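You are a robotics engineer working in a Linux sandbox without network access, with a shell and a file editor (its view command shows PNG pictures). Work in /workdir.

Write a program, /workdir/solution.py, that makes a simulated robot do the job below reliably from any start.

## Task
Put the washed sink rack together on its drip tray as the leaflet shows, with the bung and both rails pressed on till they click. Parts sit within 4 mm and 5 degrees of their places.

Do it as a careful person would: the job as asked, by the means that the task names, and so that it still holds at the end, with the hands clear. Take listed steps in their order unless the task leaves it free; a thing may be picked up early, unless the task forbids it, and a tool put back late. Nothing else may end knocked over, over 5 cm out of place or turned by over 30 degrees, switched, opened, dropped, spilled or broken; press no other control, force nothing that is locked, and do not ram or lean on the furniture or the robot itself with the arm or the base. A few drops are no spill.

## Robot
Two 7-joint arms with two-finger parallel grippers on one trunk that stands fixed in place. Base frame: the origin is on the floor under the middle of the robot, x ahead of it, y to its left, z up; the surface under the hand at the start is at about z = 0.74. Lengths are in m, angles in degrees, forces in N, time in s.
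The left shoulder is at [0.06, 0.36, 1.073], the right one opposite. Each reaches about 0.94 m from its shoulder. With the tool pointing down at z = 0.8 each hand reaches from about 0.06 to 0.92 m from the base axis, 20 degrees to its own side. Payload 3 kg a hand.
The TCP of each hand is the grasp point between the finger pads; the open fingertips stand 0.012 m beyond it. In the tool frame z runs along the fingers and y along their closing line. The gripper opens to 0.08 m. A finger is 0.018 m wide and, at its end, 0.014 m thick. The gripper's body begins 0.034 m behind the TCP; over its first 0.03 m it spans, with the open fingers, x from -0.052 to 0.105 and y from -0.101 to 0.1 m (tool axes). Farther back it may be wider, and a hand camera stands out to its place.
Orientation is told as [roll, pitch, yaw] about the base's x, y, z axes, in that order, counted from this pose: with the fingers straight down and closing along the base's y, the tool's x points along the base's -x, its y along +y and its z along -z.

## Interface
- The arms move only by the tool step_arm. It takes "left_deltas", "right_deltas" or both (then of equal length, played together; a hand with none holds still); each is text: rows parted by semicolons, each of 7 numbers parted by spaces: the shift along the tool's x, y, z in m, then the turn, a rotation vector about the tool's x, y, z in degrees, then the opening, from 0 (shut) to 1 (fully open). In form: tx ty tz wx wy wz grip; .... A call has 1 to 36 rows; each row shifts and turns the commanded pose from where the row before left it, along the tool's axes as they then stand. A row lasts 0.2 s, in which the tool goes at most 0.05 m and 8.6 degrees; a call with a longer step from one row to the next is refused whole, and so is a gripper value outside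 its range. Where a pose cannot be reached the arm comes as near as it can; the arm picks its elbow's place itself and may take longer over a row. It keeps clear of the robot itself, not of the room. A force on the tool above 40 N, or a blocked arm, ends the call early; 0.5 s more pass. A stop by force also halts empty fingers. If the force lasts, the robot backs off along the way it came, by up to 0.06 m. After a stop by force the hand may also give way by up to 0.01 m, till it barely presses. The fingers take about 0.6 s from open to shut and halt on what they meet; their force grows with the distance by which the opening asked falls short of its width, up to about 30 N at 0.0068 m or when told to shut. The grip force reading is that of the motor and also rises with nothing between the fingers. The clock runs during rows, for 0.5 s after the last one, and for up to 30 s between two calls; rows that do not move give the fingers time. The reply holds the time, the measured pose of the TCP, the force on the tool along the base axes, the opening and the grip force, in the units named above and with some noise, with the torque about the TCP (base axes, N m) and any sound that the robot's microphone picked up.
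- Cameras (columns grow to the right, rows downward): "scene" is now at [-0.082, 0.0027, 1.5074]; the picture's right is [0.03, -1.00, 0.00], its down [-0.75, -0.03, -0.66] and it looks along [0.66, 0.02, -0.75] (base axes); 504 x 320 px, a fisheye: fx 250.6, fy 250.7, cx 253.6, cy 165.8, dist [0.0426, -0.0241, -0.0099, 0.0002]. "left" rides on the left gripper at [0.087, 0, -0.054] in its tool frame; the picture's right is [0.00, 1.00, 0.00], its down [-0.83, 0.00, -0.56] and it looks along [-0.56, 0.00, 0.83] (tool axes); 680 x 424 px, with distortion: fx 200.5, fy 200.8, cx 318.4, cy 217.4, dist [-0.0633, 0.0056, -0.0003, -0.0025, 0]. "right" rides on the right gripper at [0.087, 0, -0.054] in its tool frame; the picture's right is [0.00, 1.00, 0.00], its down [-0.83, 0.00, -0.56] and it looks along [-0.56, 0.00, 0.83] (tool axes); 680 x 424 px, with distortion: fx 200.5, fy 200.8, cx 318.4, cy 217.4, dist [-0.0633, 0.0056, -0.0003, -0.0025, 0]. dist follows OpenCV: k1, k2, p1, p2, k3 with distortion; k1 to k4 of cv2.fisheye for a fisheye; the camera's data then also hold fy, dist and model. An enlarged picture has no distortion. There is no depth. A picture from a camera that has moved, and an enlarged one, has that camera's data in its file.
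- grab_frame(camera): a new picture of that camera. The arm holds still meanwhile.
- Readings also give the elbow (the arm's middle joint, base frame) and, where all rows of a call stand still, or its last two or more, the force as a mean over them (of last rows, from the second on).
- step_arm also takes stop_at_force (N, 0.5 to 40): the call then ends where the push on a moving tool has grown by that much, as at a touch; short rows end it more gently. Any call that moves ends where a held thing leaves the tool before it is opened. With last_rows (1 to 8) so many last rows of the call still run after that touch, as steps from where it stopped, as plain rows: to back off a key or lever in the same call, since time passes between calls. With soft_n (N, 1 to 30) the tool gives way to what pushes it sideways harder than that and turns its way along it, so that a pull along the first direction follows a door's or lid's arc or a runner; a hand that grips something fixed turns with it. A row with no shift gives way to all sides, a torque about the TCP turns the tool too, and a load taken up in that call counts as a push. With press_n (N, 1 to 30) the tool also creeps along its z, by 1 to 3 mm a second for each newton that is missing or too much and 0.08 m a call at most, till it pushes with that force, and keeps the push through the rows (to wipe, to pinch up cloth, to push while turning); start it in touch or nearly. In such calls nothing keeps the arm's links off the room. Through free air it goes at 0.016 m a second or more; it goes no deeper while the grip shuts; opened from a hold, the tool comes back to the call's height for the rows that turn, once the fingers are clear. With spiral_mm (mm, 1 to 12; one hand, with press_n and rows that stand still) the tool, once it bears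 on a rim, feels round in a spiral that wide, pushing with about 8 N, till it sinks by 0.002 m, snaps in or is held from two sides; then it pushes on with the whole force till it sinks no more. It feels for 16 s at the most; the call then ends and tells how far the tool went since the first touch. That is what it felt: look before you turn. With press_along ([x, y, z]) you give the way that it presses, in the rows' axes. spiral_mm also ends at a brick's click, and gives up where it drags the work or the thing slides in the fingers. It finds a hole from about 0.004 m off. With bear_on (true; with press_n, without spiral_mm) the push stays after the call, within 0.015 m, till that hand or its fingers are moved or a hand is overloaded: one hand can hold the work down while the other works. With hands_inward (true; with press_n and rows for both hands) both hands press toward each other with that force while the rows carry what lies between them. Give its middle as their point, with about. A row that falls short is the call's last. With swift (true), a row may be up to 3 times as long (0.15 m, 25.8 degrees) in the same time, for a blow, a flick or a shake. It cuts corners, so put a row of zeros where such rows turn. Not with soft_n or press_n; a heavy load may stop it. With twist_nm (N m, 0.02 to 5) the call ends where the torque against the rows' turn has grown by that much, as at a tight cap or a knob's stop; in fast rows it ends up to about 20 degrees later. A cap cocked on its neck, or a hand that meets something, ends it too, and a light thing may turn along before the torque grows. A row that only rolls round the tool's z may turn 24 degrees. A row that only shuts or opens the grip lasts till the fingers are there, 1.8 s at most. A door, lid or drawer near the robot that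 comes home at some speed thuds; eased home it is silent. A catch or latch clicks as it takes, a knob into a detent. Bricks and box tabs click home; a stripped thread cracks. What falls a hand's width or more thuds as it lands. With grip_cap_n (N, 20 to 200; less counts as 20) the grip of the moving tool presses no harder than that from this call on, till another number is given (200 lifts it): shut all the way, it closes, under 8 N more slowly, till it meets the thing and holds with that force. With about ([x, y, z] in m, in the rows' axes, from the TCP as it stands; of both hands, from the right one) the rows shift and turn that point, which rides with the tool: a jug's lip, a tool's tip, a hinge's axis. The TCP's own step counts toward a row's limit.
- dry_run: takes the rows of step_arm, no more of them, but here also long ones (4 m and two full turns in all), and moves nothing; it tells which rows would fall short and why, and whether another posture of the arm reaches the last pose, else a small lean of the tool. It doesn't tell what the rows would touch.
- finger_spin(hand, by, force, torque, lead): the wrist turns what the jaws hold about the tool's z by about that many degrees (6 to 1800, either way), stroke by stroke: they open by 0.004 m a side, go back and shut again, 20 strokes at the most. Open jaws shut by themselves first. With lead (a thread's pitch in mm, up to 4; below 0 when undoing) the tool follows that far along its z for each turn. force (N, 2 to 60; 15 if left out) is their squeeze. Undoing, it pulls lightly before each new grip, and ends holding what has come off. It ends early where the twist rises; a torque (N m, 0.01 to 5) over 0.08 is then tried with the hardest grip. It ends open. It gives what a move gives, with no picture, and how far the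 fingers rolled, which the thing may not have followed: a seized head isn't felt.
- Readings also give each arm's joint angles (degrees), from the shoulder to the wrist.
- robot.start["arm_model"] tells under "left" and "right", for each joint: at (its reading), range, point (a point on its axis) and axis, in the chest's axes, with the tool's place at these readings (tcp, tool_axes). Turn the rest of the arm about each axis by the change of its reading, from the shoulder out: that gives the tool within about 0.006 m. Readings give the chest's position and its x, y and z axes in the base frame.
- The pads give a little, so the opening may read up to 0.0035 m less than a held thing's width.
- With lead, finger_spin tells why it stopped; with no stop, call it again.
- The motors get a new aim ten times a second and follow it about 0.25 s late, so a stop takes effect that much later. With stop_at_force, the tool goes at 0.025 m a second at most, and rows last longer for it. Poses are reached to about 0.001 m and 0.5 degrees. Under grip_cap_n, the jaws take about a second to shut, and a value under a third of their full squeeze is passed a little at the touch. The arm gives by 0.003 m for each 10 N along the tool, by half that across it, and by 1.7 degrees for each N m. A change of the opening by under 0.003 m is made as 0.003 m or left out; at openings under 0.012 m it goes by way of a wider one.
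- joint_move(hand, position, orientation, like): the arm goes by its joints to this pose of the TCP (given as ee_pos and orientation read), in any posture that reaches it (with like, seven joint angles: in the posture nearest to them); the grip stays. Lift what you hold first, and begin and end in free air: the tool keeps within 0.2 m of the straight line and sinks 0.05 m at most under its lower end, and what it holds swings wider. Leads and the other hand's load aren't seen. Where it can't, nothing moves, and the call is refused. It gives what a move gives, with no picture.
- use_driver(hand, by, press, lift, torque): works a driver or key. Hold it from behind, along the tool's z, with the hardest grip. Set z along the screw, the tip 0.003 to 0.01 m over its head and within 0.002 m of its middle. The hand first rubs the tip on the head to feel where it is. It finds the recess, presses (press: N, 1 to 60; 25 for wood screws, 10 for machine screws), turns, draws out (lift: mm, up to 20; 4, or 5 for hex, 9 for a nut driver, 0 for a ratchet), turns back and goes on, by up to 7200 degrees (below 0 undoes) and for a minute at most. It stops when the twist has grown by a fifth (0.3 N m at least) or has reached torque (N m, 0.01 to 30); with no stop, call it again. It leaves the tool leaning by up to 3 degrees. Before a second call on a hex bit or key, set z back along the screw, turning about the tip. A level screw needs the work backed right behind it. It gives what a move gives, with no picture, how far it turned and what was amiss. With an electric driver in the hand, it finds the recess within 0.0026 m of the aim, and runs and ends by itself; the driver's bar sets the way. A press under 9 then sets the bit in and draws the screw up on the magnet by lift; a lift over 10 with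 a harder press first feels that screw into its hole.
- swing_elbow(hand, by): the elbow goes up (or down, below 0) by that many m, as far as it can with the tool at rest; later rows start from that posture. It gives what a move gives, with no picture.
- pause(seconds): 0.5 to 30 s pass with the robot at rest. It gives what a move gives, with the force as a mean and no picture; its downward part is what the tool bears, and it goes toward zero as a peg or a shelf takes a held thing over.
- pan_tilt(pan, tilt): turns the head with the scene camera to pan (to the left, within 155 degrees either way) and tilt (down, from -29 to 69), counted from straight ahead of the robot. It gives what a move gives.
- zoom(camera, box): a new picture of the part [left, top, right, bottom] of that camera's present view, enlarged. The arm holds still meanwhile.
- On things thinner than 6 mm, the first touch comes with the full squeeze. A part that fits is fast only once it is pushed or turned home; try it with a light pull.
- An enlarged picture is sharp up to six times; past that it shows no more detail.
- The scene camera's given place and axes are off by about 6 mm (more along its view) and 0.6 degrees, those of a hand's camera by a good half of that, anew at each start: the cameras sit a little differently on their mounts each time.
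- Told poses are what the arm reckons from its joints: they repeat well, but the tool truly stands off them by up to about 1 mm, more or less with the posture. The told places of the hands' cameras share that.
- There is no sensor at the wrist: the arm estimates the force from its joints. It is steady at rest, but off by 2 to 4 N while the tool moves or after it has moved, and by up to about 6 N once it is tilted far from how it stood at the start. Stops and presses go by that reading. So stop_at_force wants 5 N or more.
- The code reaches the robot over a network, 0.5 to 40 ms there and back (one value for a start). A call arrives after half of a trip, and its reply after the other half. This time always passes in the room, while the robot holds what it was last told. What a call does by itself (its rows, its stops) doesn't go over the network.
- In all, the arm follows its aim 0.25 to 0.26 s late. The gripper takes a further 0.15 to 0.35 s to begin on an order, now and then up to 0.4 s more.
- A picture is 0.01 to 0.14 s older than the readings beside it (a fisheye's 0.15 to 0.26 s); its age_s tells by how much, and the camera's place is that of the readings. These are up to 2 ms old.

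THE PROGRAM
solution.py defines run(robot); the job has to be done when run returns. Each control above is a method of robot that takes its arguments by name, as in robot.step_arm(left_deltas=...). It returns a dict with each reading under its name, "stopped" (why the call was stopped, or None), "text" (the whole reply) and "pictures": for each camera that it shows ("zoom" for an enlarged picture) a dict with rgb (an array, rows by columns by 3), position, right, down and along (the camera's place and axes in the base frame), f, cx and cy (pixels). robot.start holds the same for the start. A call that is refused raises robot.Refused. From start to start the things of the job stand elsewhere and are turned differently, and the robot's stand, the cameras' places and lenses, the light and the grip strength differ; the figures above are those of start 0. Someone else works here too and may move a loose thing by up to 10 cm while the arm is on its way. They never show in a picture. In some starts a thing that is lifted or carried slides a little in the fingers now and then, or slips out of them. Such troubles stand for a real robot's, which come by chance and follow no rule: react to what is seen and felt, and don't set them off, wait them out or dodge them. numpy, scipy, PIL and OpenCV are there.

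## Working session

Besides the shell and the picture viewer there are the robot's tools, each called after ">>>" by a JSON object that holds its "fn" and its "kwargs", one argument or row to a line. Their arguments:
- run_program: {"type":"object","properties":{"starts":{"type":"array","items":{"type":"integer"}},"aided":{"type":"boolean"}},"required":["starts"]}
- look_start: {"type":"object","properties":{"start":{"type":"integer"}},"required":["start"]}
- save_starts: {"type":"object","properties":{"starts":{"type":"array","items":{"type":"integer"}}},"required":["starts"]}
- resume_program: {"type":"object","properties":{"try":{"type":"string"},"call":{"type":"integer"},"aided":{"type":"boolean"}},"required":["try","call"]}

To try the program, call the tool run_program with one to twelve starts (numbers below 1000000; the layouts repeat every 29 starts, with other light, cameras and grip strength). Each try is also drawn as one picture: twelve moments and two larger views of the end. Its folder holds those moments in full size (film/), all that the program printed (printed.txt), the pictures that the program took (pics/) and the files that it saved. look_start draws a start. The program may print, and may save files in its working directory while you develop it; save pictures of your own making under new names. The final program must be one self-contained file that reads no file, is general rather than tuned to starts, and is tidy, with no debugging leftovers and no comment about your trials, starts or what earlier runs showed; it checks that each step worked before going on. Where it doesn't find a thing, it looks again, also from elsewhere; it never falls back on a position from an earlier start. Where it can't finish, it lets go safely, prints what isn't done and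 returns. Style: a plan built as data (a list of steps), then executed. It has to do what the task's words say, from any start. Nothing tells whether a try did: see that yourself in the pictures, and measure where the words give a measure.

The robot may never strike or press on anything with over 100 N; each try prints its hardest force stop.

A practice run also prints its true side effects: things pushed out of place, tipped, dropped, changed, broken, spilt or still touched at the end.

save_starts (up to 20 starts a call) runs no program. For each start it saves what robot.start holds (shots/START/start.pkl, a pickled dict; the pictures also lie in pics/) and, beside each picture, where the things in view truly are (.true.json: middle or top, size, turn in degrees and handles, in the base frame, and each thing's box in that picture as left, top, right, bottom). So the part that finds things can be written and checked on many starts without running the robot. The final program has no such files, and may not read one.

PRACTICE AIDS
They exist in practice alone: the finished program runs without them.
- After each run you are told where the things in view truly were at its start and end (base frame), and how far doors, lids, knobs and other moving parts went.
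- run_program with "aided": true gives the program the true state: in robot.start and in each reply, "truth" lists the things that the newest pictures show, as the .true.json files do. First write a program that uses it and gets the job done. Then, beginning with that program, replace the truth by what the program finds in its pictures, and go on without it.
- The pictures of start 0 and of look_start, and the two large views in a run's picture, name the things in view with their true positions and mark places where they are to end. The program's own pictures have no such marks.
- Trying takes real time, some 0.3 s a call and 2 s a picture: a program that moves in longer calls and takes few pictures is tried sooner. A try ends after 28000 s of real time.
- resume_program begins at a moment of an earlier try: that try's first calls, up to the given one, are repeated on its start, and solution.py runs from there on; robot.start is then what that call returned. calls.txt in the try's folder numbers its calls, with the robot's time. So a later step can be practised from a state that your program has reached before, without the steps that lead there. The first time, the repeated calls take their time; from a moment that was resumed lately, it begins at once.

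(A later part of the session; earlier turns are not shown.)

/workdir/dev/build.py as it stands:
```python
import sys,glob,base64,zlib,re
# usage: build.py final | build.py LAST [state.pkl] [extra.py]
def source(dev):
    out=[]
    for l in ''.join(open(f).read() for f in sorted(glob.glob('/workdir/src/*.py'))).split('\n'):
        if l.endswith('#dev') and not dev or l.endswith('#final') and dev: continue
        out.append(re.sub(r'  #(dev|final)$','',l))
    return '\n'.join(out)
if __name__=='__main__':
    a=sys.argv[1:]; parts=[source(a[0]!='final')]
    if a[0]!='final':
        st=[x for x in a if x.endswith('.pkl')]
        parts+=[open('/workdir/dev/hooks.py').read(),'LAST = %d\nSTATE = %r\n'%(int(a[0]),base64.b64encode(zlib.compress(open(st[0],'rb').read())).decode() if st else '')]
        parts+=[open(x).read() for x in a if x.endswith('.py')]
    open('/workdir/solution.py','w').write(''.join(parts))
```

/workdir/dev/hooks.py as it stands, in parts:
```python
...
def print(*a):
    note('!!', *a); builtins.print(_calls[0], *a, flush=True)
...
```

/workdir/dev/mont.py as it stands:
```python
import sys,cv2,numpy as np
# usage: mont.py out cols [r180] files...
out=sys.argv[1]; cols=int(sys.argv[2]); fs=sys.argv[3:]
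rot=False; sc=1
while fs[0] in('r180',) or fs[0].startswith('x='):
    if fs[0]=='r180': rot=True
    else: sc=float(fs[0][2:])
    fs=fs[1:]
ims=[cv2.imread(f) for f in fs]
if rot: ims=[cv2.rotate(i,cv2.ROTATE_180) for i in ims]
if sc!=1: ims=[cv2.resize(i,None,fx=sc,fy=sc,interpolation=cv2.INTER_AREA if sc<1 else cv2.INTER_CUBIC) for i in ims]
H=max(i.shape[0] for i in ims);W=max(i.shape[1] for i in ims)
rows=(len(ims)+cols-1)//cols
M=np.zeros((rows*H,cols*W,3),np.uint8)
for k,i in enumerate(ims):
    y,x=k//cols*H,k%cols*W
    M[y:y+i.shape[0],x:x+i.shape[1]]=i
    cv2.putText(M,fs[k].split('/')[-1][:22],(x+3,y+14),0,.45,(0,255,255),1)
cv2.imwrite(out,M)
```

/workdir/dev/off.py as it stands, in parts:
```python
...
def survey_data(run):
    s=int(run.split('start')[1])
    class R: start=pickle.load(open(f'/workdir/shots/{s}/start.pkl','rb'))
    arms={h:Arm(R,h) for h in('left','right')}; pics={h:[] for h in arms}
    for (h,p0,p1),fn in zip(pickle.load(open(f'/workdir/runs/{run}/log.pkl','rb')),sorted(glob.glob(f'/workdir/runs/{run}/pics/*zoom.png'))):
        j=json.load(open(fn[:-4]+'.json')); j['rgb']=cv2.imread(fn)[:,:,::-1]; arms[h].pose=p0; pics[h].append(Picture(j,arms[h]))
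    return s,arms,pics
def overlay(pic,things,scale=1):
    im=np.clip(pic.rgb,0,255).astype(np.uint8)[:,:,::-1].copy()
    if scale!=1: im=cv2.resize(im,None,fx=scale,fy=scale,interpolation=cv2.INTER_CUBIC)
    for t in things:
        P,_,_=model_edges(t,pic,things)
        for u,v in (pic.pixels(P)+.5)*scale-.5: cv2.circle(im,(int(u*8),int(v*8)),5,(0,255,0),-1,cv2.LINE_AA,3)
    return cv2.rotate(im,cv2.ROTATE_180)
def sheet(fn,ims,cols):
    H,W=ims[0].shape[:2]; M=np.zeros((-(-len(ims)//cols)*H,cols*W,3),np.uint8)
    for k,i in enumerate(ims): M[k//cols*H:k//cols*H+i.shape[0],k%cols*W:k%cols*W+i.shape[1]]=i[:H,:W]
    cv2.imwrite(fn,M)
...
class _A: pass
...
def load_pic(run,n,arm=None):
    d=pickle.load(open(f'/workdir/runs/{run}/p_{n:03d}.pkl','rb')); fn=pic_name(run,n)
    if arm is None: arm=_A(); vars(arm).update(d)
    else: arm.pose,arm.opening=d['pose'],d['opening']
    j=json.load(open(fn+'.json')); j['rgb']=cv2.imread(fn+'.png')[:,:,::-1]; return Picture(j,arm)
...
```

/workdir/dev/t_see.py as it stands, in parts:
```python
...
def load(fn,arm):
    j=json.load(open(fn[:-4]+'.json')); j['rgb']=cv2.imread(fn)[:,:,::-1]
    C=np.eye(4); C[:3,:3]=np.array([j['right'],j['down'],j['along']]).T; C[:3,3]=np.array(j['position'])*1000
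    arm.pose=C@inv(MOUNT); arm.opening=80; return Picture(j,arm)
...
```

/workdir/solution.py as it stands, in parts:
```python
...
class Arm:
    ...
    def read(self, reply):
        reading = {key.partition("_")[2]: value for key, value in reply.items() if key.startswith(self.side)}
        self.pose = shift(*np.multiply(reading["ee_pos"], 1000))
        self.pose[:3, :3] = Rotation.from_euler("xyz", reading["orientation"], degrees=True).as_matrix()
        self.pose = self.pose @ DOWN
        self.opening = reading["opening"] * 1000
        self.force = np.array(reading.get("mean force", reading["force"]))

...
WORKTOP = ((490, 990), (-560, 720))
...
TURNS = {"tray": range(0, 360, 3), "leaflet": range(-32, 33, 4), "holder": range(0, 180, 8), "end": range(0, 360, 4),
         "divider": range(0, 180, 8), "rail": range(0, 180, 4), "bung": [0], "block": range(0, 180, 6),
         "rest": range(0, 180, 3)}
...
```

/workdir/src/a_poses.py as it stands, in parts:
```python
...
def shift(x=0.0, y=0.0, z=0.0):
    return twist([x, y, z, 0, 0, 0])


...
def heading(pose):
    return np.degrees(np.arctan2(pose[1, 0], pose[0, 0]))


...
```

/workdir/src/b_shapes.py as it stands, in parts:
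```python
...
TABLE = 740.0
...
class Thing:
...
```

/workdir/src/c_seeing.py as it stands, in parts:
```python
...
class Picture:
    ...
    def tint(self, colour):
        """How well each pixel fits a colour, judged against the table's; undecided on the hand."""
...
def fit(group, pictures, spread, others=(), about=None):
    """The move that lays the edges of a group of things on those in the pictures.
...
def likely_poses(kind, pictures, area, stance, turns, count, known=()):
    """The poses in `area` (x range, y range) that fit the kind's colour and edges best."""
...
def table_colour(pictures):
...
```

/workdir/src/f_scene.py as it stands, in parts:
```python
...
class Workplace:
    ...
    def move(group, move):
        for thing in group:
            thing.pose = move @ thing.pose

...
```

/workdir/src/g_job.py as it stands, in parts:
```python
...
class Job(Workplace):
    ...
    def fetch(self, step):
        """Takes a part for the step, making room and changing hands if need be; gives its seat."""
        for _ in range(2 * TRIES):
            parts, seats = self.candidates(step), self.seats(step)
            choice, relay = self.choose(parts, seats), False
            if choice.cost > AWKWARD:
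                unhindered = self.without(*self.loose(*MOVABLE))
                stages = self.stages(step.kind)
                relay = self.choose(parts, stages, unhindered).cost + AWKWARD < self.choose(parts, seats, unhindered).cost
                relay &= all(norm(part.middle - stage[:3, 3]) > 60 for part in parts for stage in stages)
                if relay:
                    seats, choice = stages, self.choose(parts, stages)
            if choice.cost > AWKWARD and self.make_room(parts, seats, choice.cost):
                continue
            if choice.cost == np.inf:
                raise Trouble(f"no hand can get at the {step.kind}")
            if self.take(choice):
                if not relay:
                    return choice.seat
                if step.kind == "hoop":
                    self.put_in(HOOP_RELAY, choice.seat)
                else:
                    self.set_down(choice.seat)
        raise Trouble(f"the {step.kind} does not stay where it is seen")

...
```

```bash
            with open('replies.txt', 'a') as o: o.write('%d %s %s\n   %s\n' % (_calls[0], n, {a: (b if len(str(b)) < 60 else '%d rows' % len(str(b).split(';'))) for a, b in k.items()}, r['text'].replace('\n', ' ')))
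            for h in re.findall('heard:.*', r['text']): note('  ', h)
            if r.get('stopped') and 'stop_at_force' not in k: note('STOPPED', r['stopped'][:200])
            return r
        return g
def _dump(job, i):
    st = dict(i=i, calls=_calls[0], things=[(t.kind, t.pose) for t in job.things], placed={n: job.things.index(t) for n, t in job.placed.items()},
              active=job.active and job.active.side, arms={s: {k: v for k, v in vars(a).items() if k not in ('robot', 'lens')} for s, a in job.arms.items()},
              lens={s: {k: v for k, v in a.lens.items() if k != 'rgb'} for s, a in job.arms.items()},
              extra={k: v for k, v in vars(job).items() if k not in ('robot', 'arms', 'things', 'placed', 'active', 'load')})
    pickle.dump(st, open('state_%02d_call%d.pkl' % (i, _calls[0]), 'wb'))
def _load(robot, st):
    job = Job.__new__(Job); job.robot = robot; job.arms = {}; job.load = None
    for s, d in st['arms'].items():
        a = Arm.__new__(Arm); vars(a).update(d); a.robot = robot; a.lens = st['lens'][s]; job.arms[s] = a
    job.things = [Thing(k, p) for k, p in st['things']]; job.placed = {n: job.things[i] for n, i in st['placed'].items()}
    job.active = job.arms.get(st['active']); vars(job).update(st['extra']); _calls[0] = st['calls']
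    return job
def run(robot):
    robot = _Spy(robot); t0 = time.time()
    try:
        if STATE:
            st = pickle.loads(zlib.decompress(base64.b64decode(STATE))); job = _load(robot, st); first = st['i']
        else:
            job = Job(robot); job.survey(); first = 0
        for i in range(first, LAST):
            _dump(job, i); note('==', PLAN[i].name); job.do(PLAN[i])
        _dump(job, LAST)
        if LAST == len(PLAN): job.withdraw()
    except Exception:
        print(traceback.format_exc()[-700:])
    print('real', round(time.time() - t0), 'placed', len(job.placed) - 1)
E
sed -i '2s/.*/sys.path.insert(0,"\/workdir\/dev"); from build import source; exec(source(True))/' dev/off.py
cat > dev/t_plan.py <<'E'
# dry planning on true layouts: parts are teleported
exec(open('/workdir/dev/off.py').read())
class R: start=pickle.load(open(f'/workdir/shots/0/start.pkl','rb'))
def layout(s):
    T=truth(s); tray=Thing('tray',shift(775,100,TABLE)); of=lambda k:[t for t in T if t.kind==k]
    rods=sorted(of('rod'),key=lambda t:t.pose[0,3]); hoops=of('hoop')
    T+=[tray,Thing('leaflet',shift(985,60,TABLE)@spin(Y,25))]
    if len(rods)==7: T.append(Thing('rest',shift(z=-19)@rods[3].pose@spin(Z,-90)))
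    if len(hoops)==2: p=hoops[0].pose.copy(); p[:3,3]=(hoops[0].pose[:3,3]+hoops[1].pose[:3,3])/2-4*Z; T.append(Thing('block',p))
    return T,tray,rods,of
class Dry(Job):
    def take(s,c):
        a,g,t=c.arm,c.grip,c.part; o=s.without(t); pk=t.pose@g.coming; pl=c.seat@g.holding
        if c.cost>THR: print('  ',t.kind,a.side,'cost %.1f'%c.cost,'at',g.coming[:3,3].round(),'pick',a.posture(pk)[3:].round(),'reach %.0f room %.1f'%(a.reach_to_spare(pk),hand_room(pk,g.width+2*g.play,o,t)),'| place',a.posture(pl)[3:].round(),'reach %.0f room %.1f'%(a.reach_to_spare(pl),hand_room(pl,g.width+3,o,Thing(t.kind,c.seat))))
        s.load=Load(a,t,g,inv(g.holding),t.pose); s.route.append(t.kind[:2]+a.side[0].upper()); return True
    def set_down(s,p): s.load.part.pose=p; s.load=None; s.route.append('>%d,%d'%tuple(p[:2,3]))
    def put_in(s,step,p): s.load.part.pose=p; s.load=None
    def free_hand(s): raise SystemError
    def find(s,*a): return None
if __name__=='__main__':
  THR=float(sys.argv[1])
  for s in map(int,sys.argv[2:]):
    T,tray,rods,of=layout(s); j=Dry(R); j.things=T; j.placed={'tray':tray}; j.route=[]; t0=time.time()
    for st in PLAN:
        if st.base not in j.placed: continue
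        try: j.do(st)
        except SystemError: pass
    print('start',s,len(T),' '.join(x for x in j.route if x!='roL'),round(time.time()-t0))
E
(python3 dev/t_plan.py 4 0 1 2 3 4 5 6 7 8 9 > /tmp/p1.txt 2>&1 &  python3 dev/t_plan.py 4 10 11 12 13 14 15 16 17 18 19 > /tmp/p2.txt 2>&1; wait); cat /tmp/p1.txt /tmp/p2.txt | cut -c1-200
```

```text
make room holder 5.437237265552065 2.084724274354236 0.020383954272100165
start 0 20 buR enR hoR >560,-370 enR >775,80 enL raL raL hoR hoL hoR hoR diR 66
start 1 20 buR enR enR >775,80 enL raL raL hoR hoL hoR hoR diR 52
start 2 20 buR enR enR >775,80 enL raL raL hoR hoL hoR hoR diR 51
make room holder 5.490037769620121 3.2285474598435817 0.04403654430234687
start 3 20 buR enR enR >775,80 enL raL raL hoR hoL hoR >710,-460 hoR hoR diR 48
start 4 20 buR enR enR >775,80 enL raL raL hoR hoL hoR hoR diR 38
start 5 20 buR enR enR >775,80 enL raL raL hoR hoL hoR hoR diR 40
start 6 20 buR enR enR >775,80 enL raL raL hoR hoL hoR hoR diR 40
make room holder 5.526957090415388 0.5454566768502676 0.02037098359069479
   rail left cost 4.9 at [33. -0. 18.] pick [-74. -15.  -4.   0.] reach 132 room 4.5 | place [ -0.  -0. -16.   0.] reach 79 room 5.1
start 7 20 hoR >650,-460 buR enR enR >775,80 enL raL raL hoR hoL hoR hoR diR 58
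make room holder inf 0.5842419613510585 0.020494982331993112
   rod left cost 5.1 at [-30.   4.   7.] pick [ 92.   1. -28.   0.] reach 7 room 3.2 | place [-90.  -0. -36.   0.] reach 122 room 7.3
start 8 20 hoR >560,-490 buR enR enR >775,80 enL raL raL hoR hoL hoR hoR diR 59
make room holder 5.419492598184414 2.0604659476797584 0.02042273813539025
start 9 20 buR enR hoR >710,-460 enR >775,80 enL raL raL hoR hoL hoR hoR diR 55
start 10 20 buL enR enR >775,80 enL raL raL hoR hoL hoR hoR diR 45
start 11 20 buR enR enR >775,80 enL raL raL hoR hoL hoR hoR diR 44
make room holder 5.9588160364373834 2.6453751647539168 0.02037218358016684
   rail left cost 7.6 at [-10.   1.  18.] pick [-90.  -0.  -4.   0.] reach 130 room 1.3 | place [-180.    0.    0.   -0.] reach 20 room 7.5
start 12 20 buL hoR >680,-430 enR enR >775,80 enL raL raL hoR hoL hoR hoR diR 117
make room holder 5.44978547985126 2.5533106438914137 0.020400723167336723
start 13 20 buR enR hoR >740,-460 enL raL raL hoR hoL hoR hoR diR 47
make room holder 8.015539276124521 2.1204990902891385 0.020658162068027813
start 14 20 buR enR hoR >680,-460 enR >775,80 enL raL raL hoR hoL hoR hoR diR 58
start 15 20 buR enR enR >775,80 enL raL raL hoR hoL hoR hoR diR 49
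start 16 20 buR enR enR >775,80 enL raL raL hoR hoL hoR hoR diR 40
make room holder inf 7.783287092961819 0.020471163112151608
   end left cost 7.8 at [52.  0. 42.] pick [  3.  -2. -24.   0.] reach 10 room 3.5 | place [  0.  -0. -24.   0.] reach 96 room 5.4
   rail left cost 5.7 at [-40.   1.  18.] pick [-81.   1.  -4.   0.] reach 131 room 3.6 | place [-180.    0.    0.   -0.] reach 42 room 7.5
start 17 20 buR enR hoR >620,-460 enL raL raL hoR hoL hoR hoR diR 79
   end left cost 7.1 at [41. -0. 45.] pick [  3.   2. -32.   0.] reach 4 room 6.8 | place [  0.  -0. -32.   0.] reach 96 room 6.8
start 18 20 buR enR enL raL raL hoR hoL hoR hoR diR 48
start 19 20 buL enR enR >775,80 enL raL raL hoR hoL hoR hoR diR 45
```

```bash
cd /workdir; sed -i 's/relay = self.choose(parts, stages, unhindered).cost + AWKWARD </relay = self.choose(parts, stages, unhindered).cost + 2 </' src/g_job.py; python3 dev/build.py 16; python3 -c "import ast;ast.parse(open('solution.py').read())"
```

```text
(no output)
```

>>> {"fn": "run_program", "kwargs": {
  "starts": [0,8]
}}

```text
start 0: the program ran to its end; ended at 1354 s after 648 calls; force stops 0; side effects: sr hoop1 is still touched; picture: runs/018_start0/film.png
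truly, at the start (base frame, m): rack end middle [0.783, -0.142, 0.77], turned -88.0 degrees; rack end middle [0.785, -0.186, 0.77], turned 90.0 degrees; rack rod middle [0.691, 0.464, 0.759], turned 166.0 degrees; rack rod middle [0.722, 0.456, 0.759], turned 166.0 degrees; rack rod middle [0.753, 0.448, 0.759], turned 166.0 degrees; rack rod middle [0.784, 0.44, 0.759], turned 166.0 degrees; rack rod middle [0.815, 0.432, 0.759], turned 166.0 degrees; rack rod middle [0.846, 0.424, 0.759], turned 166.0 degrees; rack rod middle [0.877, 0.416, 0.759], turned 166.0 degrees; plate hoop middle [0.936, -0.243, 0.778], turned -83.0 degrees; plate hoop middle [0.941, -0.283, 0.778], turned -83.0 degrees; chopstick holder middle [0.743, -0.258, 0.785], turned -93.0 degrees; cross divider middle [0.717, -0.366, 0.792], turned -99.0 degrees; drain bung middle [0.589, -0.198, 0.752], turned -76.0 degrees; clamp rail middle [0.546, 0.204, 0.747], turned -3.0 degrees; clamp rail middle [0.608, 0.033, 0.747], turned 9.0 degrees
truly, at the end (base frame, m): rack end middle [0.776, 0.244, 0.774], turned 91.0 degrees; rack end middle [0.781, 0.015, 0.774], turned -89.0 degrees; rack rod middle [0.856, 0.131, 0.788], turned 1.0 degrees; rack rod middle [0.83, 0.13, 0.788], turned 1.0 degrees; rack rod middle [0.805, 0.13, 0.788], turned 1.0 degrees; rack rod middle [0.779, 0.129, 0.788], turned 1.0 degrees; rack rod middle [0.752, 0.128, 0.788], turned 1.0 degrees; rack rod middle [0.726, 0.128, 0.788], turned 1.0 degrees; rack rod middle [0.701, 0.127, 0.788], turned 1.0 degrees; plate hoop middle [0.924, -0.244, 0.776], turned -79.0 degrees; plate hoop middle [0.924, -0.29, 0.79], turned -91.0 degrees; chopstick holder middle [0.563, -0.369, 0.785], turned -94.0 degrees; cross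 divider middle [0.717, -0.366, 0.792], turned -99.0 degrees; drain bung middle [0.722, -0.044, 0.76], turned -44.0 degrees; clamp rail middle [0.776, 0.244, 0.801], turned 91.0 degrees; clamp rail middle [0.781, 0.015, 0.801], turned 91.0 degrees
287 right rail: the right rail does not go in
336 right rail: the right rail does not go in
385 right rail: the right rail does not go in
434 right rail: the right rail does not go in
530 left hoop: the hoop relay does not go in
579 left hoop: the hoop relay does not go in
635 left hoop: the hoop relay does not go in
641 left hoop: the right arm does not get where it should
648 left hoop: the right arm does not get where it should
648 Traceback (most recent call last):
  File "solution.py", line 1515, in run
    _dump(job, i); note('==', PLAN[i].name); job.do(PLAN[i])
                                             ~~~~~~^^^^^^^^^
  File "solution.py", line 1435, in do
    raise Trouble(f"the {step.name} failed {TRIES} times")
<run_path>.Trouble: the left hoop failed 5 times

648 real 1278 placed 12

start 8: the program ran to its end; ended at 852 s after 355 calls; force stops 0; side effects: none; picture: runs/018_start8/film.png
truly, at the start (base frame, m): rack end middle [0.796, -0.135, 0.77], turned -92.0 degrees; rack end middle [0.793, -0.199, 0.77], turned 90.0 degrees; rack rod middle [0.734, 0.446, 0.759], turned -178.0 degrees; rack rod middle [0.766, 0.447, 0.759], turned -178.0 degrees; rack rod middle [0.798, 0.448, 0.759], turned -178.0 degrees; rack rod middle [0.83, 0.449, 0.759], turned -178.0 degrees; rack rod middle [0.862, 0.45, 0.759], turned -178.0 degrees; rack rod middle [0.894, 0.45, 0.759], turned -178.0 degrees; rack rod middle [0.926, 0.451, 0.759], turned -178.0 degrees; plate hoop middle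 [0.833, -0.271, 0.778], turned -112.0 degrees; plate hoop middle [0.818, -0.308, 0.778], turned -112.0 degrees; chopstick holder middle [0.608, -0.246, 0.785], turned -106.0 degrees; cross divider middle [0.61, -0.331, 0.792], turned -74.0 degrees; drain bung middle [0.696, -0.243, 0.752], turned -102.0 degrees; clamp rail middle [0.592, 0.201, 0.747], turned 1.0 degrees; clamp rail middle [0.606, -0.041, 0.747], turned -6.0 degrees
truly, at the end (base frame, m): rack end middle [0.768, 0.02, 0.774], turned -89.0 degrees; rack end middle [0.764, 0.249, 0.774], turned 91.0 degrees; rack rod middle [0.844, 0.136, 0.788], turned 1.0 degrees; rack rod middle [0.818, 0.136, 0.788], turned 1.0 degrees; rack rod middle [0.792, 0.135, 0.788], turned 1.0 degrees; rack rod middle [0.766, 0.134, 0.788], turned 1.0 degrees; rack rod middle [0.74, 0.133, 0.788], turned 1.0 degrees; rack rod middle [0.713, 0.133, 0.788], turned 1.0 degrees; rack rod middle [0.687, 0.133, 0.788], turned 1.0 degrees; plate hoop middle [0.768, 0.019, 0.828], turned -89.0 degrees; plate hoop middle [0.764, 0.249, 0.828], turned 91.0 degrees; chopstick holder middle [0.814, -0.037, 0.789], turned -89.0 degrees; cross divider middle [0.813, -0.037, 0.8], turned -89.0 degrees; drain bung middle [0.709, -0.039, 0.76], turned -122.0 degrees; clamp rail middle [0.768, 0.02, 0.801], turned -89.0 degrees; clamp rail middle [0.764, 0.249, 0.801], turned 91.0 degrees
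355 real 688 placed 16
```

```bash
cd /workdir; grep -v "  sees" runs/018_start0/notes.txt | cut -c1-130 | awk '$1<=300' | grep -v "search" | sed -n '1,60p;118,175p'
```

```text
13 calibrated right [820.1 100.  740. ] 0.65 [-2.9 -4.5 -1.3 -0.5  0.6 -0.3] 1.01
22 calibrated left [775.1 100.2 740. ] -0.02 [ 6.   3.4 -2.  -0.  -0.2 -0. ] 1.0
22 == bung
22 take bung right 0.2 [-0.  -0.  22.5] [60.  0. -0.  0.] [90.  0. -0.  0.]
27 before take [-0.1 -0.   1.2  0.  -0.  -0. ] 0.78 98
30 gripped 25.1 [-0.2 -0.2  0.   0.   0.1 -0. ] [-2.1  1.   1.3]
33 in hand [ 0.2 -0.9 -1.1  0.5 -0.8 -0. ] 0.76 56
33 rack [ 0.8 -2.4  0. ] 1.55 0.51 180
33 base [ 0.2 -0.4  0.6] -0.03 0.63 178
35 down [0.2 0.3 7.9] [0.2 2.4 3.2]
36    heard: snap
36 pressed [1.4 0.1 0.3] 1
39 rack [0.5 1.  0. ] -0.05 0.59 87
39 after [ 0.6 -0.4 -0.1  0.1  0.   0. ] 0.63 84
39 == right end
39 take end right 3.9 [-13.4   0.   45. ] [180.7  -0.1   8.    0. ] [ 1.5  0.2 -8.   0. ]
43 before take [-1.8 -0.3  0.5  0.  -0.   0. ] 0.88 254
46 gripped 23.8 [ 0.   1.   1.   0.2 -0.  -0.1] [0.2 2.5 0.9]
50 in hand [ 0.8 -0.7 -1.  -0.3 -0.6 -0.6] 0.82 189
50 rack [-0.8 -3.   0. ] -1.12 0.61 559
50 base [-0.5  0.7  1. ] 0.08 0.69 456
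52 down [ 0.2 -1.  -0.1] [0.9 0.7 4.5]
55 rack [ 1.3 -1.6  0. ] -0.08 0.62 403
55 after [-0.6  0.7  0.7 -0.1 -0.4  0.1] 0.85 237
55 == left end
55 make room holder 5.16 1.99 0.02
55 take holder right 0.0 [ 0.  0. 83.] [-3. -0.  0.  0.] [-3. -0.  0.  0.]
59 before take [ 1.6  1.4  0.5 -0.   0.   0. ] 0.48 251
62 gripped 49.7 [ 0.7 -0.4  1.2 -0.1 -0.1  0. ] [-0.3  0.1  1. ]
65 in hand [ 1.8 -1.2 -1.6 -0.2 -1.  -0.6] 0.66 196
68 set down [-0.9  0.3  2.2  0.2  0.2 -0.1] [-0.9 -0.2  1.9]
70 take end right 2.0 [-13.   0.  42.] [182.5   0.7 -16.    0. ] [180.3   0.1 -16.    0. ]
75 before take [ 1.   0.1  2.2 -0.   0.  -0. ] 0.84 261
78 gripped 24.0 [ 0.5  0.6  0.9 -0.1  0.2  0.4] [0.9 0.9 2.8]
81 in hand [ 1.5 -0.8 -1.9 -0.1 -0.2 -0.3] 0.83 157
83 set down [ 1.3 -0.2  2.  -0.2  0.2 -0.1] [-0.1  0.6  1.3]
86 take end left 0.1 [ 0.  0. 42.] [-179.7   -0.    -0.     0. ] [ 0.3 -0.  -0.   0. ]
93 before take [ 0.6 -0.1  0.2 -0.   0.  -0.1] 0.92 256
96 gripped 24.0 [-0.5  0.2  0.8 -0.4  0.3  0.1] [0.5 0.6 0.6]
99 in hand [-0.1 -0.1 -0.9 -0.  -0.1 -0. ] 0.93 145
99 rack [ 1.1 -0.4  0. ] -0.19 0.6 266
99 base [0.1 0.1 0.2] -0.01 0.72 199
101 down [0.2 0.  0.9] [0.  0.5 1.8]
104 rack [ 0.7 -1.8 -0. ] 0.05 0.6 251
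104 after [-0.1  1.5  0.7 -0.1 -0.2 -0.2] 0.9 240
104 == rod 1
104 take rod left 0.8 [-30.   0.   4.] [-104.4   -0.    -0.     0. ] [-89.9   0.  -16.    0. ]
109 before take [-0.3 -0.6 -0.1  0.   0.   0.2] 0.68 163
112 gripped 8.8 [-0.1  0.5 -0.4  0.1  0.1 -0. ] [-0.4  0.8  1.9]
115 in hand [ 0.1  0.1  0.1 -0.  -0.   0. ] 0.83 84
115 rack [-1.7  1.7 -0. ] -0.78 0.51 140
115 base [0.2 0.  0.3] -0.01 0.69 71
117 down [ 1.2 -0.4  0. ] [0.4 0.3 4.5]
120 rack [-0. -0.  0.] -0.08 0.53 160
120 after [ 1.7  0.2  0.4 -0.1  0.   0.5] 0.73 110
120 == rod 2
120 take rod left 1.7 [-30.   0.   4.] [-104.4   -0.    -0.     0. ] [-90.7  -0.5 -40.    0. ]
124 before take [ 0.1 -0.6  0.   0.   0.   0.2] 0.64 164
127 gripped 8.8 [ 0.1 -0.1  0.6  0.   0.  -0.1] [0.6 0.7 1.4]
130 in hand [ 0.6  0.  -0.  -0.  -0.   0.1] 0.77 83
215 before take [ 0.9  1.7  0.  -0.   0.  -0.9] 0.18 228
215 LOST rail [545.9 203.5 740. ]
219 again rail [-0.9  0.2  0.4 -0.   0.1 -0.4] 0.13 0.0 530
219 take rail left 1.8 [20. -0. 16.] [-87.8  -0.   -0.    0. ] [ 0.5 -0.  -0.   0. ]
224 before take [ 0.2  0.2  0.5  0.   0.  -0. ] 0.89 228
227 gripped 23.3 [-0.1  0.3 -0.2  0.  -0.2  0.1] [0.  1.6 2.4]
230 in hand [ 0.2  0.  -1.   0.  -0.   0.1] 0.79 135
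230 rack [-1.  -0.7  0. ] 0.16 0.44 1016
230 base [-0.7 -0.7 -0.2] -0.04 0.38 175
232 down [ 0.2 -0.8 11. ] [-0.2  0.7  1.5]
233 down [ 0.2 -0.9 11.1] [-1.   1.1  2.1]
234 in hand [-0.   0.1  0.1 -0.   0.   0.1] 0.89 135
234 RETRY
237 in hand [ 0.1 -0.  -0.1  0.   0.2 -0.1] 0.77 135
237 rack [-2.  -0.3  0. ] 0.21 0.48 989
237 base [ 0.1 -0.1  0. ] -0.04 0.48 171
239 down [ 0.4 -0.6  2.4] [-0.9  1.2  2.8]
240    heard: snap
240 pressed [ 0.7 -0.4  1.2] 1
243 rack [ 1. -2.  0.] 0.02 0.51 698
243 after [ 0.3  1.3  0.8 -0.  -0.1 -0.3] 0.89 228
243 == right rail
243 take rail left 3.2 [10.   0.8 18. ] [-80.6   0.7  -3.9   0. ] [ 0.6 -0.  -0.   0. ]
247 before take [ 0.3  0.2  0.5 -0.   0.   0. ] 0.89 228
250 gripped 23.5 [ 0.4 -1.3  0.3  0.1 -0.   0.1] [0.6 1.  1.6]
254 in hand [ 0.5  0.2 -1.  -0.  -0.1  0. ] 0.85 145
254 rack [ 0.1 -0.8  0. ] -0.23 0.44 1109
254 base [-0.2 -0.3  0.2] 0.06 0.49 105
256 down [ 0.3 -0.3 10.9] [-0.1  0.7  1.3]
257 down [ 0.4 -0.5 10.9] [-0.8  0.9  2. ]
258 in hand [ 0.1  0.1 -0.1  0.   0.1  0. ] 0.92 144
258 RETRY
261 in hand [-0.   0.   0.   0.  -0.   0.1] 0.86 145
261 rack [ 0.3 -1.   0. ] -0.26 0.45 1092
261 base [-0.2 -0.5  0.3] 0.06 0.55 107
263 down [ 0.3 -0.2 10.7] [-1.7  0.3  3.9]
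264 down [ 0.4 -0.4 10.7] [-1.8  0.4  1.4]
265 in hand [ 0.   0.   0.   0.  -0.   0.1] 0.93 144
265 RETRY
268 in hand [-0.  -0.  -0.   0.1  0.   0. ] 0.83 144
268 rack [ 0.  -1.1  0. ] -0.24 0.45 1116
268 base [-0.3 -0.5  0.4] 0.09 0.49 108
270 down [ 0.9 -0.4 10.6] [-0.8 -0.6  2.2]
271 down [ 1.4 -0.1 10.6] [1.  0.5 2.6]
272 in hand [ 0.1  0.  -0.1  0.   0.1  0. ] 0.92 144
272 RETRY
275 in hand [-0.  -0.   0.1  0.   0.   0. ] 0.85 144
275 rack [ 0.3 -1.   0. ] -0.26 0.45 1107
275 base [-0.2 -0.1 -0. ] 0.0 0.53 111
277 down [ 1.1 -0.1 11.2] [-0.5  0.1  1.8]
278 down [ 1.5 -0.  11.1] [0.9 1.  2.1]
279 in hand [-0.   0.  -0.   0.  -0.1  0. ] 0.92 144
279 RETRY
282 in hand [-0.  -0.   0.   0.   0.1  0. ] 0.87 144
282 rack [-0.4 -0.3  0. ] -0.02 0.46 1111
282 base [-0.1  0.   0. ] 0.0 0.55 110
284 down [ 0.8 -0.5 11. ] [-0.1  2.4  1.9]
285 down [ 1.2  0.  11. ] [-0.4  0.3  1.4]
```

View /workdir/runs/018_start8/film.png

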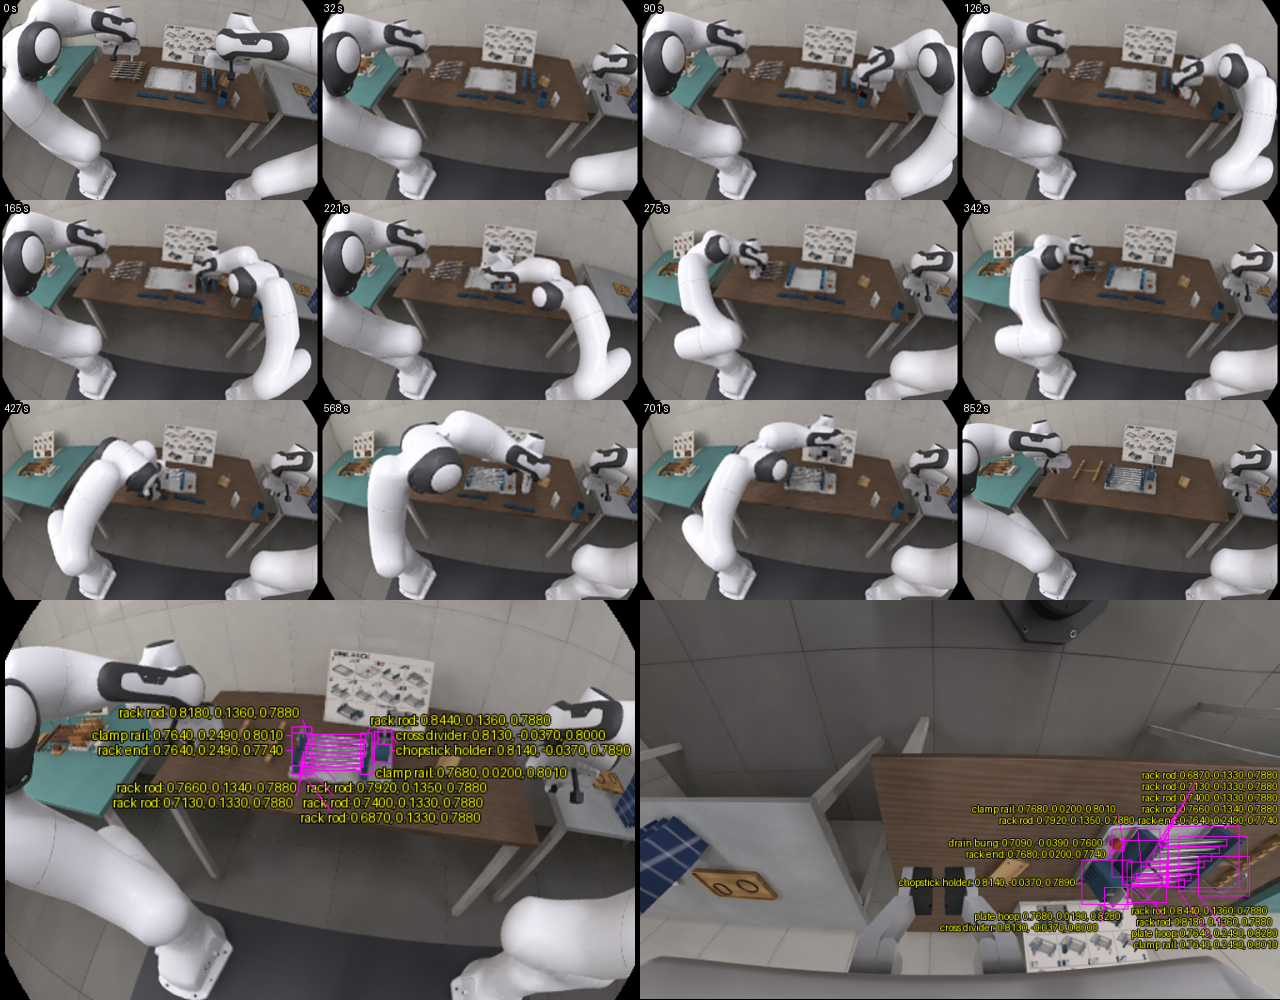

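```bash
cd /workdir; grep "search" runs/018_start0/notes.txt | cut -c1-100; ls runs/018_start0/o_2[1-6]*; python3 dev/mont.py /tmp/m.png 2 runs/018_start0/o_230.jpg runs/018_start0/o_243.jpg runs/018_start0/o_254.jpg runs/018_start0/o_258.jpg
```

```text
13 search tray [818.6  99.4 743.1] 0 0.86 0.4 1012
22 search tray [775.7  96.8 737. ] 0 1.15 0.76 1012
22 search leaflet [915.8  21.  740. ] 3 0.87 0.41 806
22 search holder [ 742.9 -258.5  740. ] 177 0.93 0.43 1132
22 search end [ 783.9 -142.6  740. ] 2 0.96 0.46 2306
22 search end [ 784.4 -186.2  740. ] -180 1.0 0.52 1737
22 search divider [ 717.8 -367.8  740. ] 171 0.83 0.39 712
22 search bung [ 588.8 -200.2  740. ] 0 0.96 0.46 375
22 search block [ 939.5 -261.9  740. ] 7 0.82 0.43 676
22 search rail [608.7  33.2 740. ] 100 0.97 0.48 1659
22 search rail [545.8 203.7 740. ] 87 0.96 0.49 1263
22 search rest [783.9 440.1 740. ] 166 0.96 0.55 1744
219 search rail [580.9 269.8 740. ] 92 1.37 0.88 488
591 search block [ 923.6 -270.7  740. ] -2 1.0 0.55 310
runs/018_start0/o_211.jpg
runs/018_start0/o_213.jpg
runs/018_start0/o_215.jpg
runs/018_start0/o_219.jpg
runs/018_start0/o_221.jpg
runs/018_start0/o_224.jpg
runs/018_start0/o_230.jpg
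runs/018_start0/o_234.jpg
runs/018_start0/o_237.jpg
runs/018_start0/o_243.jpg
runs/018_start0/o_245.jpg
runs/018_start0/o_247.jpg
runs/018_start0/o_254.jpg
runs/018_start0/o_258.jpg
runs/018_start0/o_261.jpg
runs/018_start0/o_265.jpg
runs/018_start0/o_268.jpg
```

View /tmp/m.png

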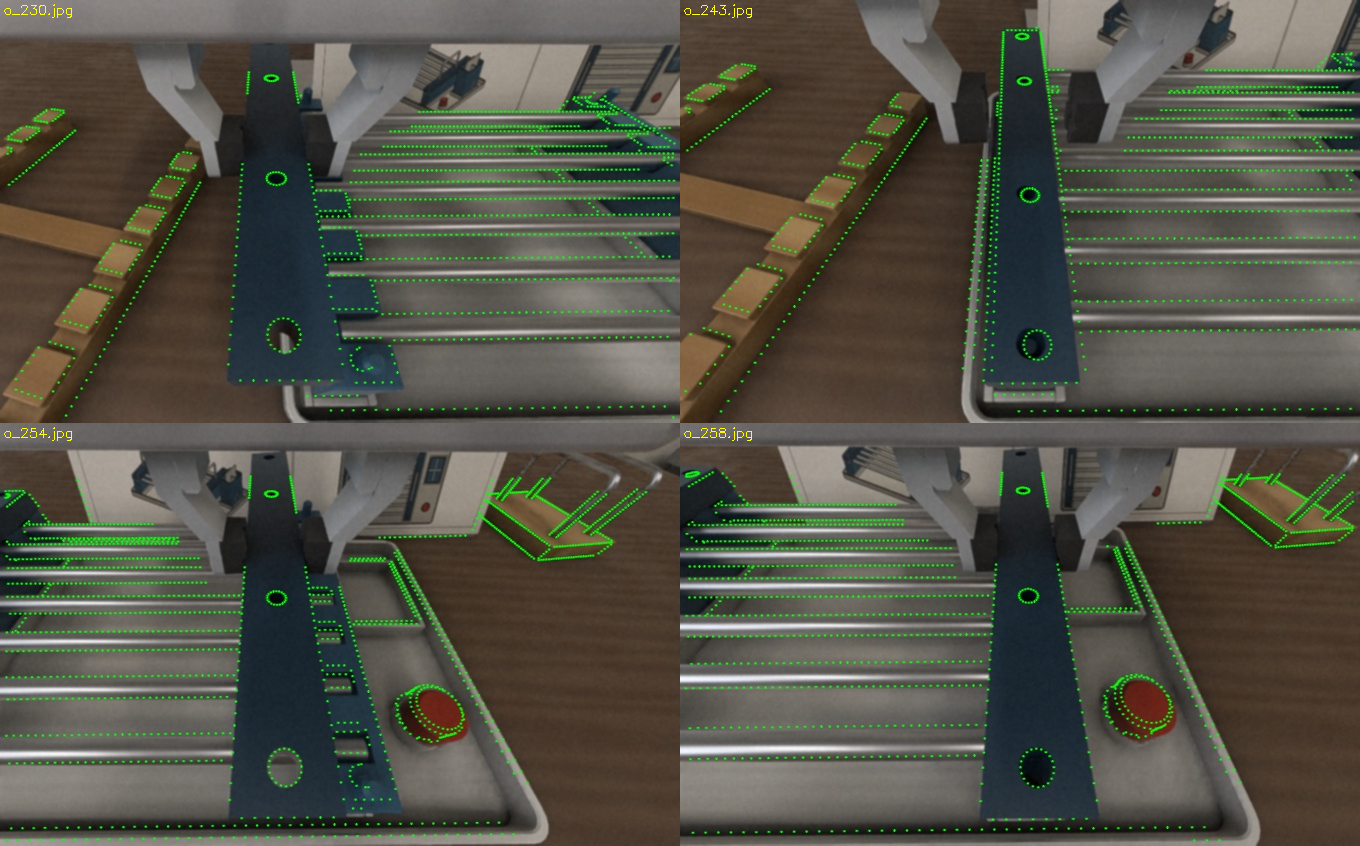

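```bash
cd /workdir; cat >> dev/off.py <<'E'
def survey_of(run):
    if run.startswith('012'): return survey_data(run)
    s=int(run.split('start')[1]); ns=sorted(int(f[-7:-4]) for f in glob.glob(f'/workdir/runs/{run}/p_*.pkl'))[:10]
    arms={}; pics={'right':[],'left':[]}
    for n in ns:
        d=pickle.load(open(f'/workdir/runs/{run}/p_{n:03d}.pkl','rb')); h=d['side']
        if h not in arms: arms[h]=_A(); vars(arms[h]).update(d); arms[h].mount=d['told_mount']; arms[h].zoom=1.0
        pics[h].append(load_pic(run,n,arms[h]))
    return s,arms,pics
E
cat > /tmp/a.py <<'E'
exec(open('/workdir/dev/off.py').read())
for run in sys.argv[1:]:
    s,arms,pics=survey_of(run)
    for h in arms:
        arms[h].table_colour=table_colour(pics[h]); out=[]; t0=time.time()
        for p in pics[h]:
            c=likely_poses('tray',[p],WORKTOP,shift(z=TABLE),TURNS['tray'],6)
            f=[(fit([Thing('tray',q)],[p],np.array([4,4,3,.4,.4,2])),q) for q in c]
            if not f: out.append('-'); continue
            k=int(np.argmax([x.support*(x.count>300) for x,q in f])); x,q=f[k]; P=x.move@q
            out.append('%d:(%.0f,%.0f,%.0f) %.2f %d'%(k,*P[:2,3],heading(P),x.support,x.count))
        print(run,h,' | '.join(out),round(time.time()-t0))
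E
(python3 /tmp/a.py 018_start0 018_start8 014_start10 012_start1 > /tmp/p1.txt & python3 /tmp/a.py 012_start2 012_start8 012_start13 > /tmp/p2.txt; wait); cat /tmp/p1.txt /tmp/p2.txt
```

```text
018_start0 right 2:(819,99,-0) 0.40 1012 | 5:(802,100,0) 0.47 1012 | 3:(914,-40,-118) 0.24 550 | 0:(834,37,90) 0.34 864 | 3:(961,-85,92) 0.24 727 | 4:(831,99,0) 0.39 1012 12
018_start0 left 0:(776,97,0) 0.76 1012 | 0:(781,95,0) 0.73 1010 | 1:(987,52,62) 0.26 802 | 1:(799,102,0) 0.51 1012 7
018_start8 right 1:(777,100,-0) 0.88 1012 | 3:(776,101,-0) 0.85 1012 | 2:(531,14,82) 0.22 691 | 2:(778,100,-0) 0.88 673 | 5:(916,-46,87) 0.31 573 | 2:(776,99,-0) 0.88 1012 11
018_start8 left 1:(776,96,-0) 0.74 1012 | 0:(779,98,-0) 0.76 1010 | 0:(775,166,179) 0.51 714 | 4:(772,98,-0) 0.71 1012 8
014_start10 right 1:(776,96,-1) 0.86 1012 | 4:(782,98,-1) 0.66 1012 | 1:(536,19,93) 0.18 631 | 0:(778,97,-0) 0.85 682 | 1:(855,25,-96) 0.34 302 | 2:(774,97,-1) 0.88 1012 12
014_start10 left 0:(779,104,0) 0.76 1012 | 1:(774,104,0) 0.79 1012 | 0:(778,175,-180) 0.54 742 | 1:(781,100,0) 0.73 1012 8
012_start1 left 0:(773,99,0) 0.86 1012 | 1:(773,101,0) 0.83 1012 | 2:(776,98,0) 0.87 516 | 3:(775,97,0) 0.87 1008 6
012_start1 right 1:(778,101,-0) 0.83 1012 | 0:(775,173,180) 0.59 1012 | 1:(778,99,-0) 0.80 695 | 4:(580,21,90) 0.28 692 | 5:(955,1,-90) 0.32 485 | 1:(778,98,-0) 0.85 1012 8
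012_start2 left 3:(842,42,-90) 0.30 1012 | 0:(775,99,-0) 0.79 1012 | 4:(874,130,90) 0.34 772 | 0:(775,116,-0) 0.40 1012 8
012_start2 right 2:(777,99,180) 0.43 1012 | 0:(777,100,-0) 0.82 1012 | 1:(780,124,179) 0.42 556 | 1:(590,13,90) 0.29 694 | 0:(956,33,-91) 0.35 350 | 1:(778,98,180) 0.43 1012 12
012_start8 left 0:(776,96,-0) 0.75 1012 | 5:(772,98,-0) 0.72 1012 | 3:(779,92,-1) 0.75 508 | 0:(779,98,-0) 0.77 1010 8
012_start8 right 0:(777,101,-0) 0.88 1012 | 2:(776,101,-0) 0.85 1012 | 2:(778,100,0) 0.87 674 | 2:(526,18,89) 0.21 587 | 4:(924,-42,88) 0.33 543 | 1:(777,99,-0) 0.89 1012 12
012_start13 left 1:(778,100,-0) 0.82 1012 | 1:(776,97,-0) 0.79 1012 | 2:(776,171,180) 0.58 744 | 2:(776,103,-0) 0.85 1012 8
012_start13 right 5:(773,96,180) 0.47 1012 | 5:(776,98,-0) 0.85 1012 | 5:(772,98,0) 0.87 686 | 4:(568,9,89) 0.21 665 | 4:(958,24,-98) 0.18 377 | 0:(770,98,-0) 0.89 1012 11
```

```bash
cd /workdir; cat > /tmp/b.py <<'E'
exec(open('/workdir/dev/off.py').read())
ims=[]
for run,h in (('018_start0','right'),('012_start2','right'),('012_start2','left')):
    s,arms,pics=survey_of(run); arms[h].table_colour=table_colour(pics[h]); print(arms[h].table_colour)
    for p in pics[h][:1]:
        ims+=[overlay(p,[]),cv2.rotate(cv2.cvtColor((p.tint('white')*255).astype(np.uint8),8),cv2.ROTATE_180)]
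sheet('/tmp/m.png',ims,2)
E
python3 /tmp/b.py
```

```text
[73.42 55.29 42.04]
[72.25 55.88 43.57]
[83.59 69.15 57.96]
```

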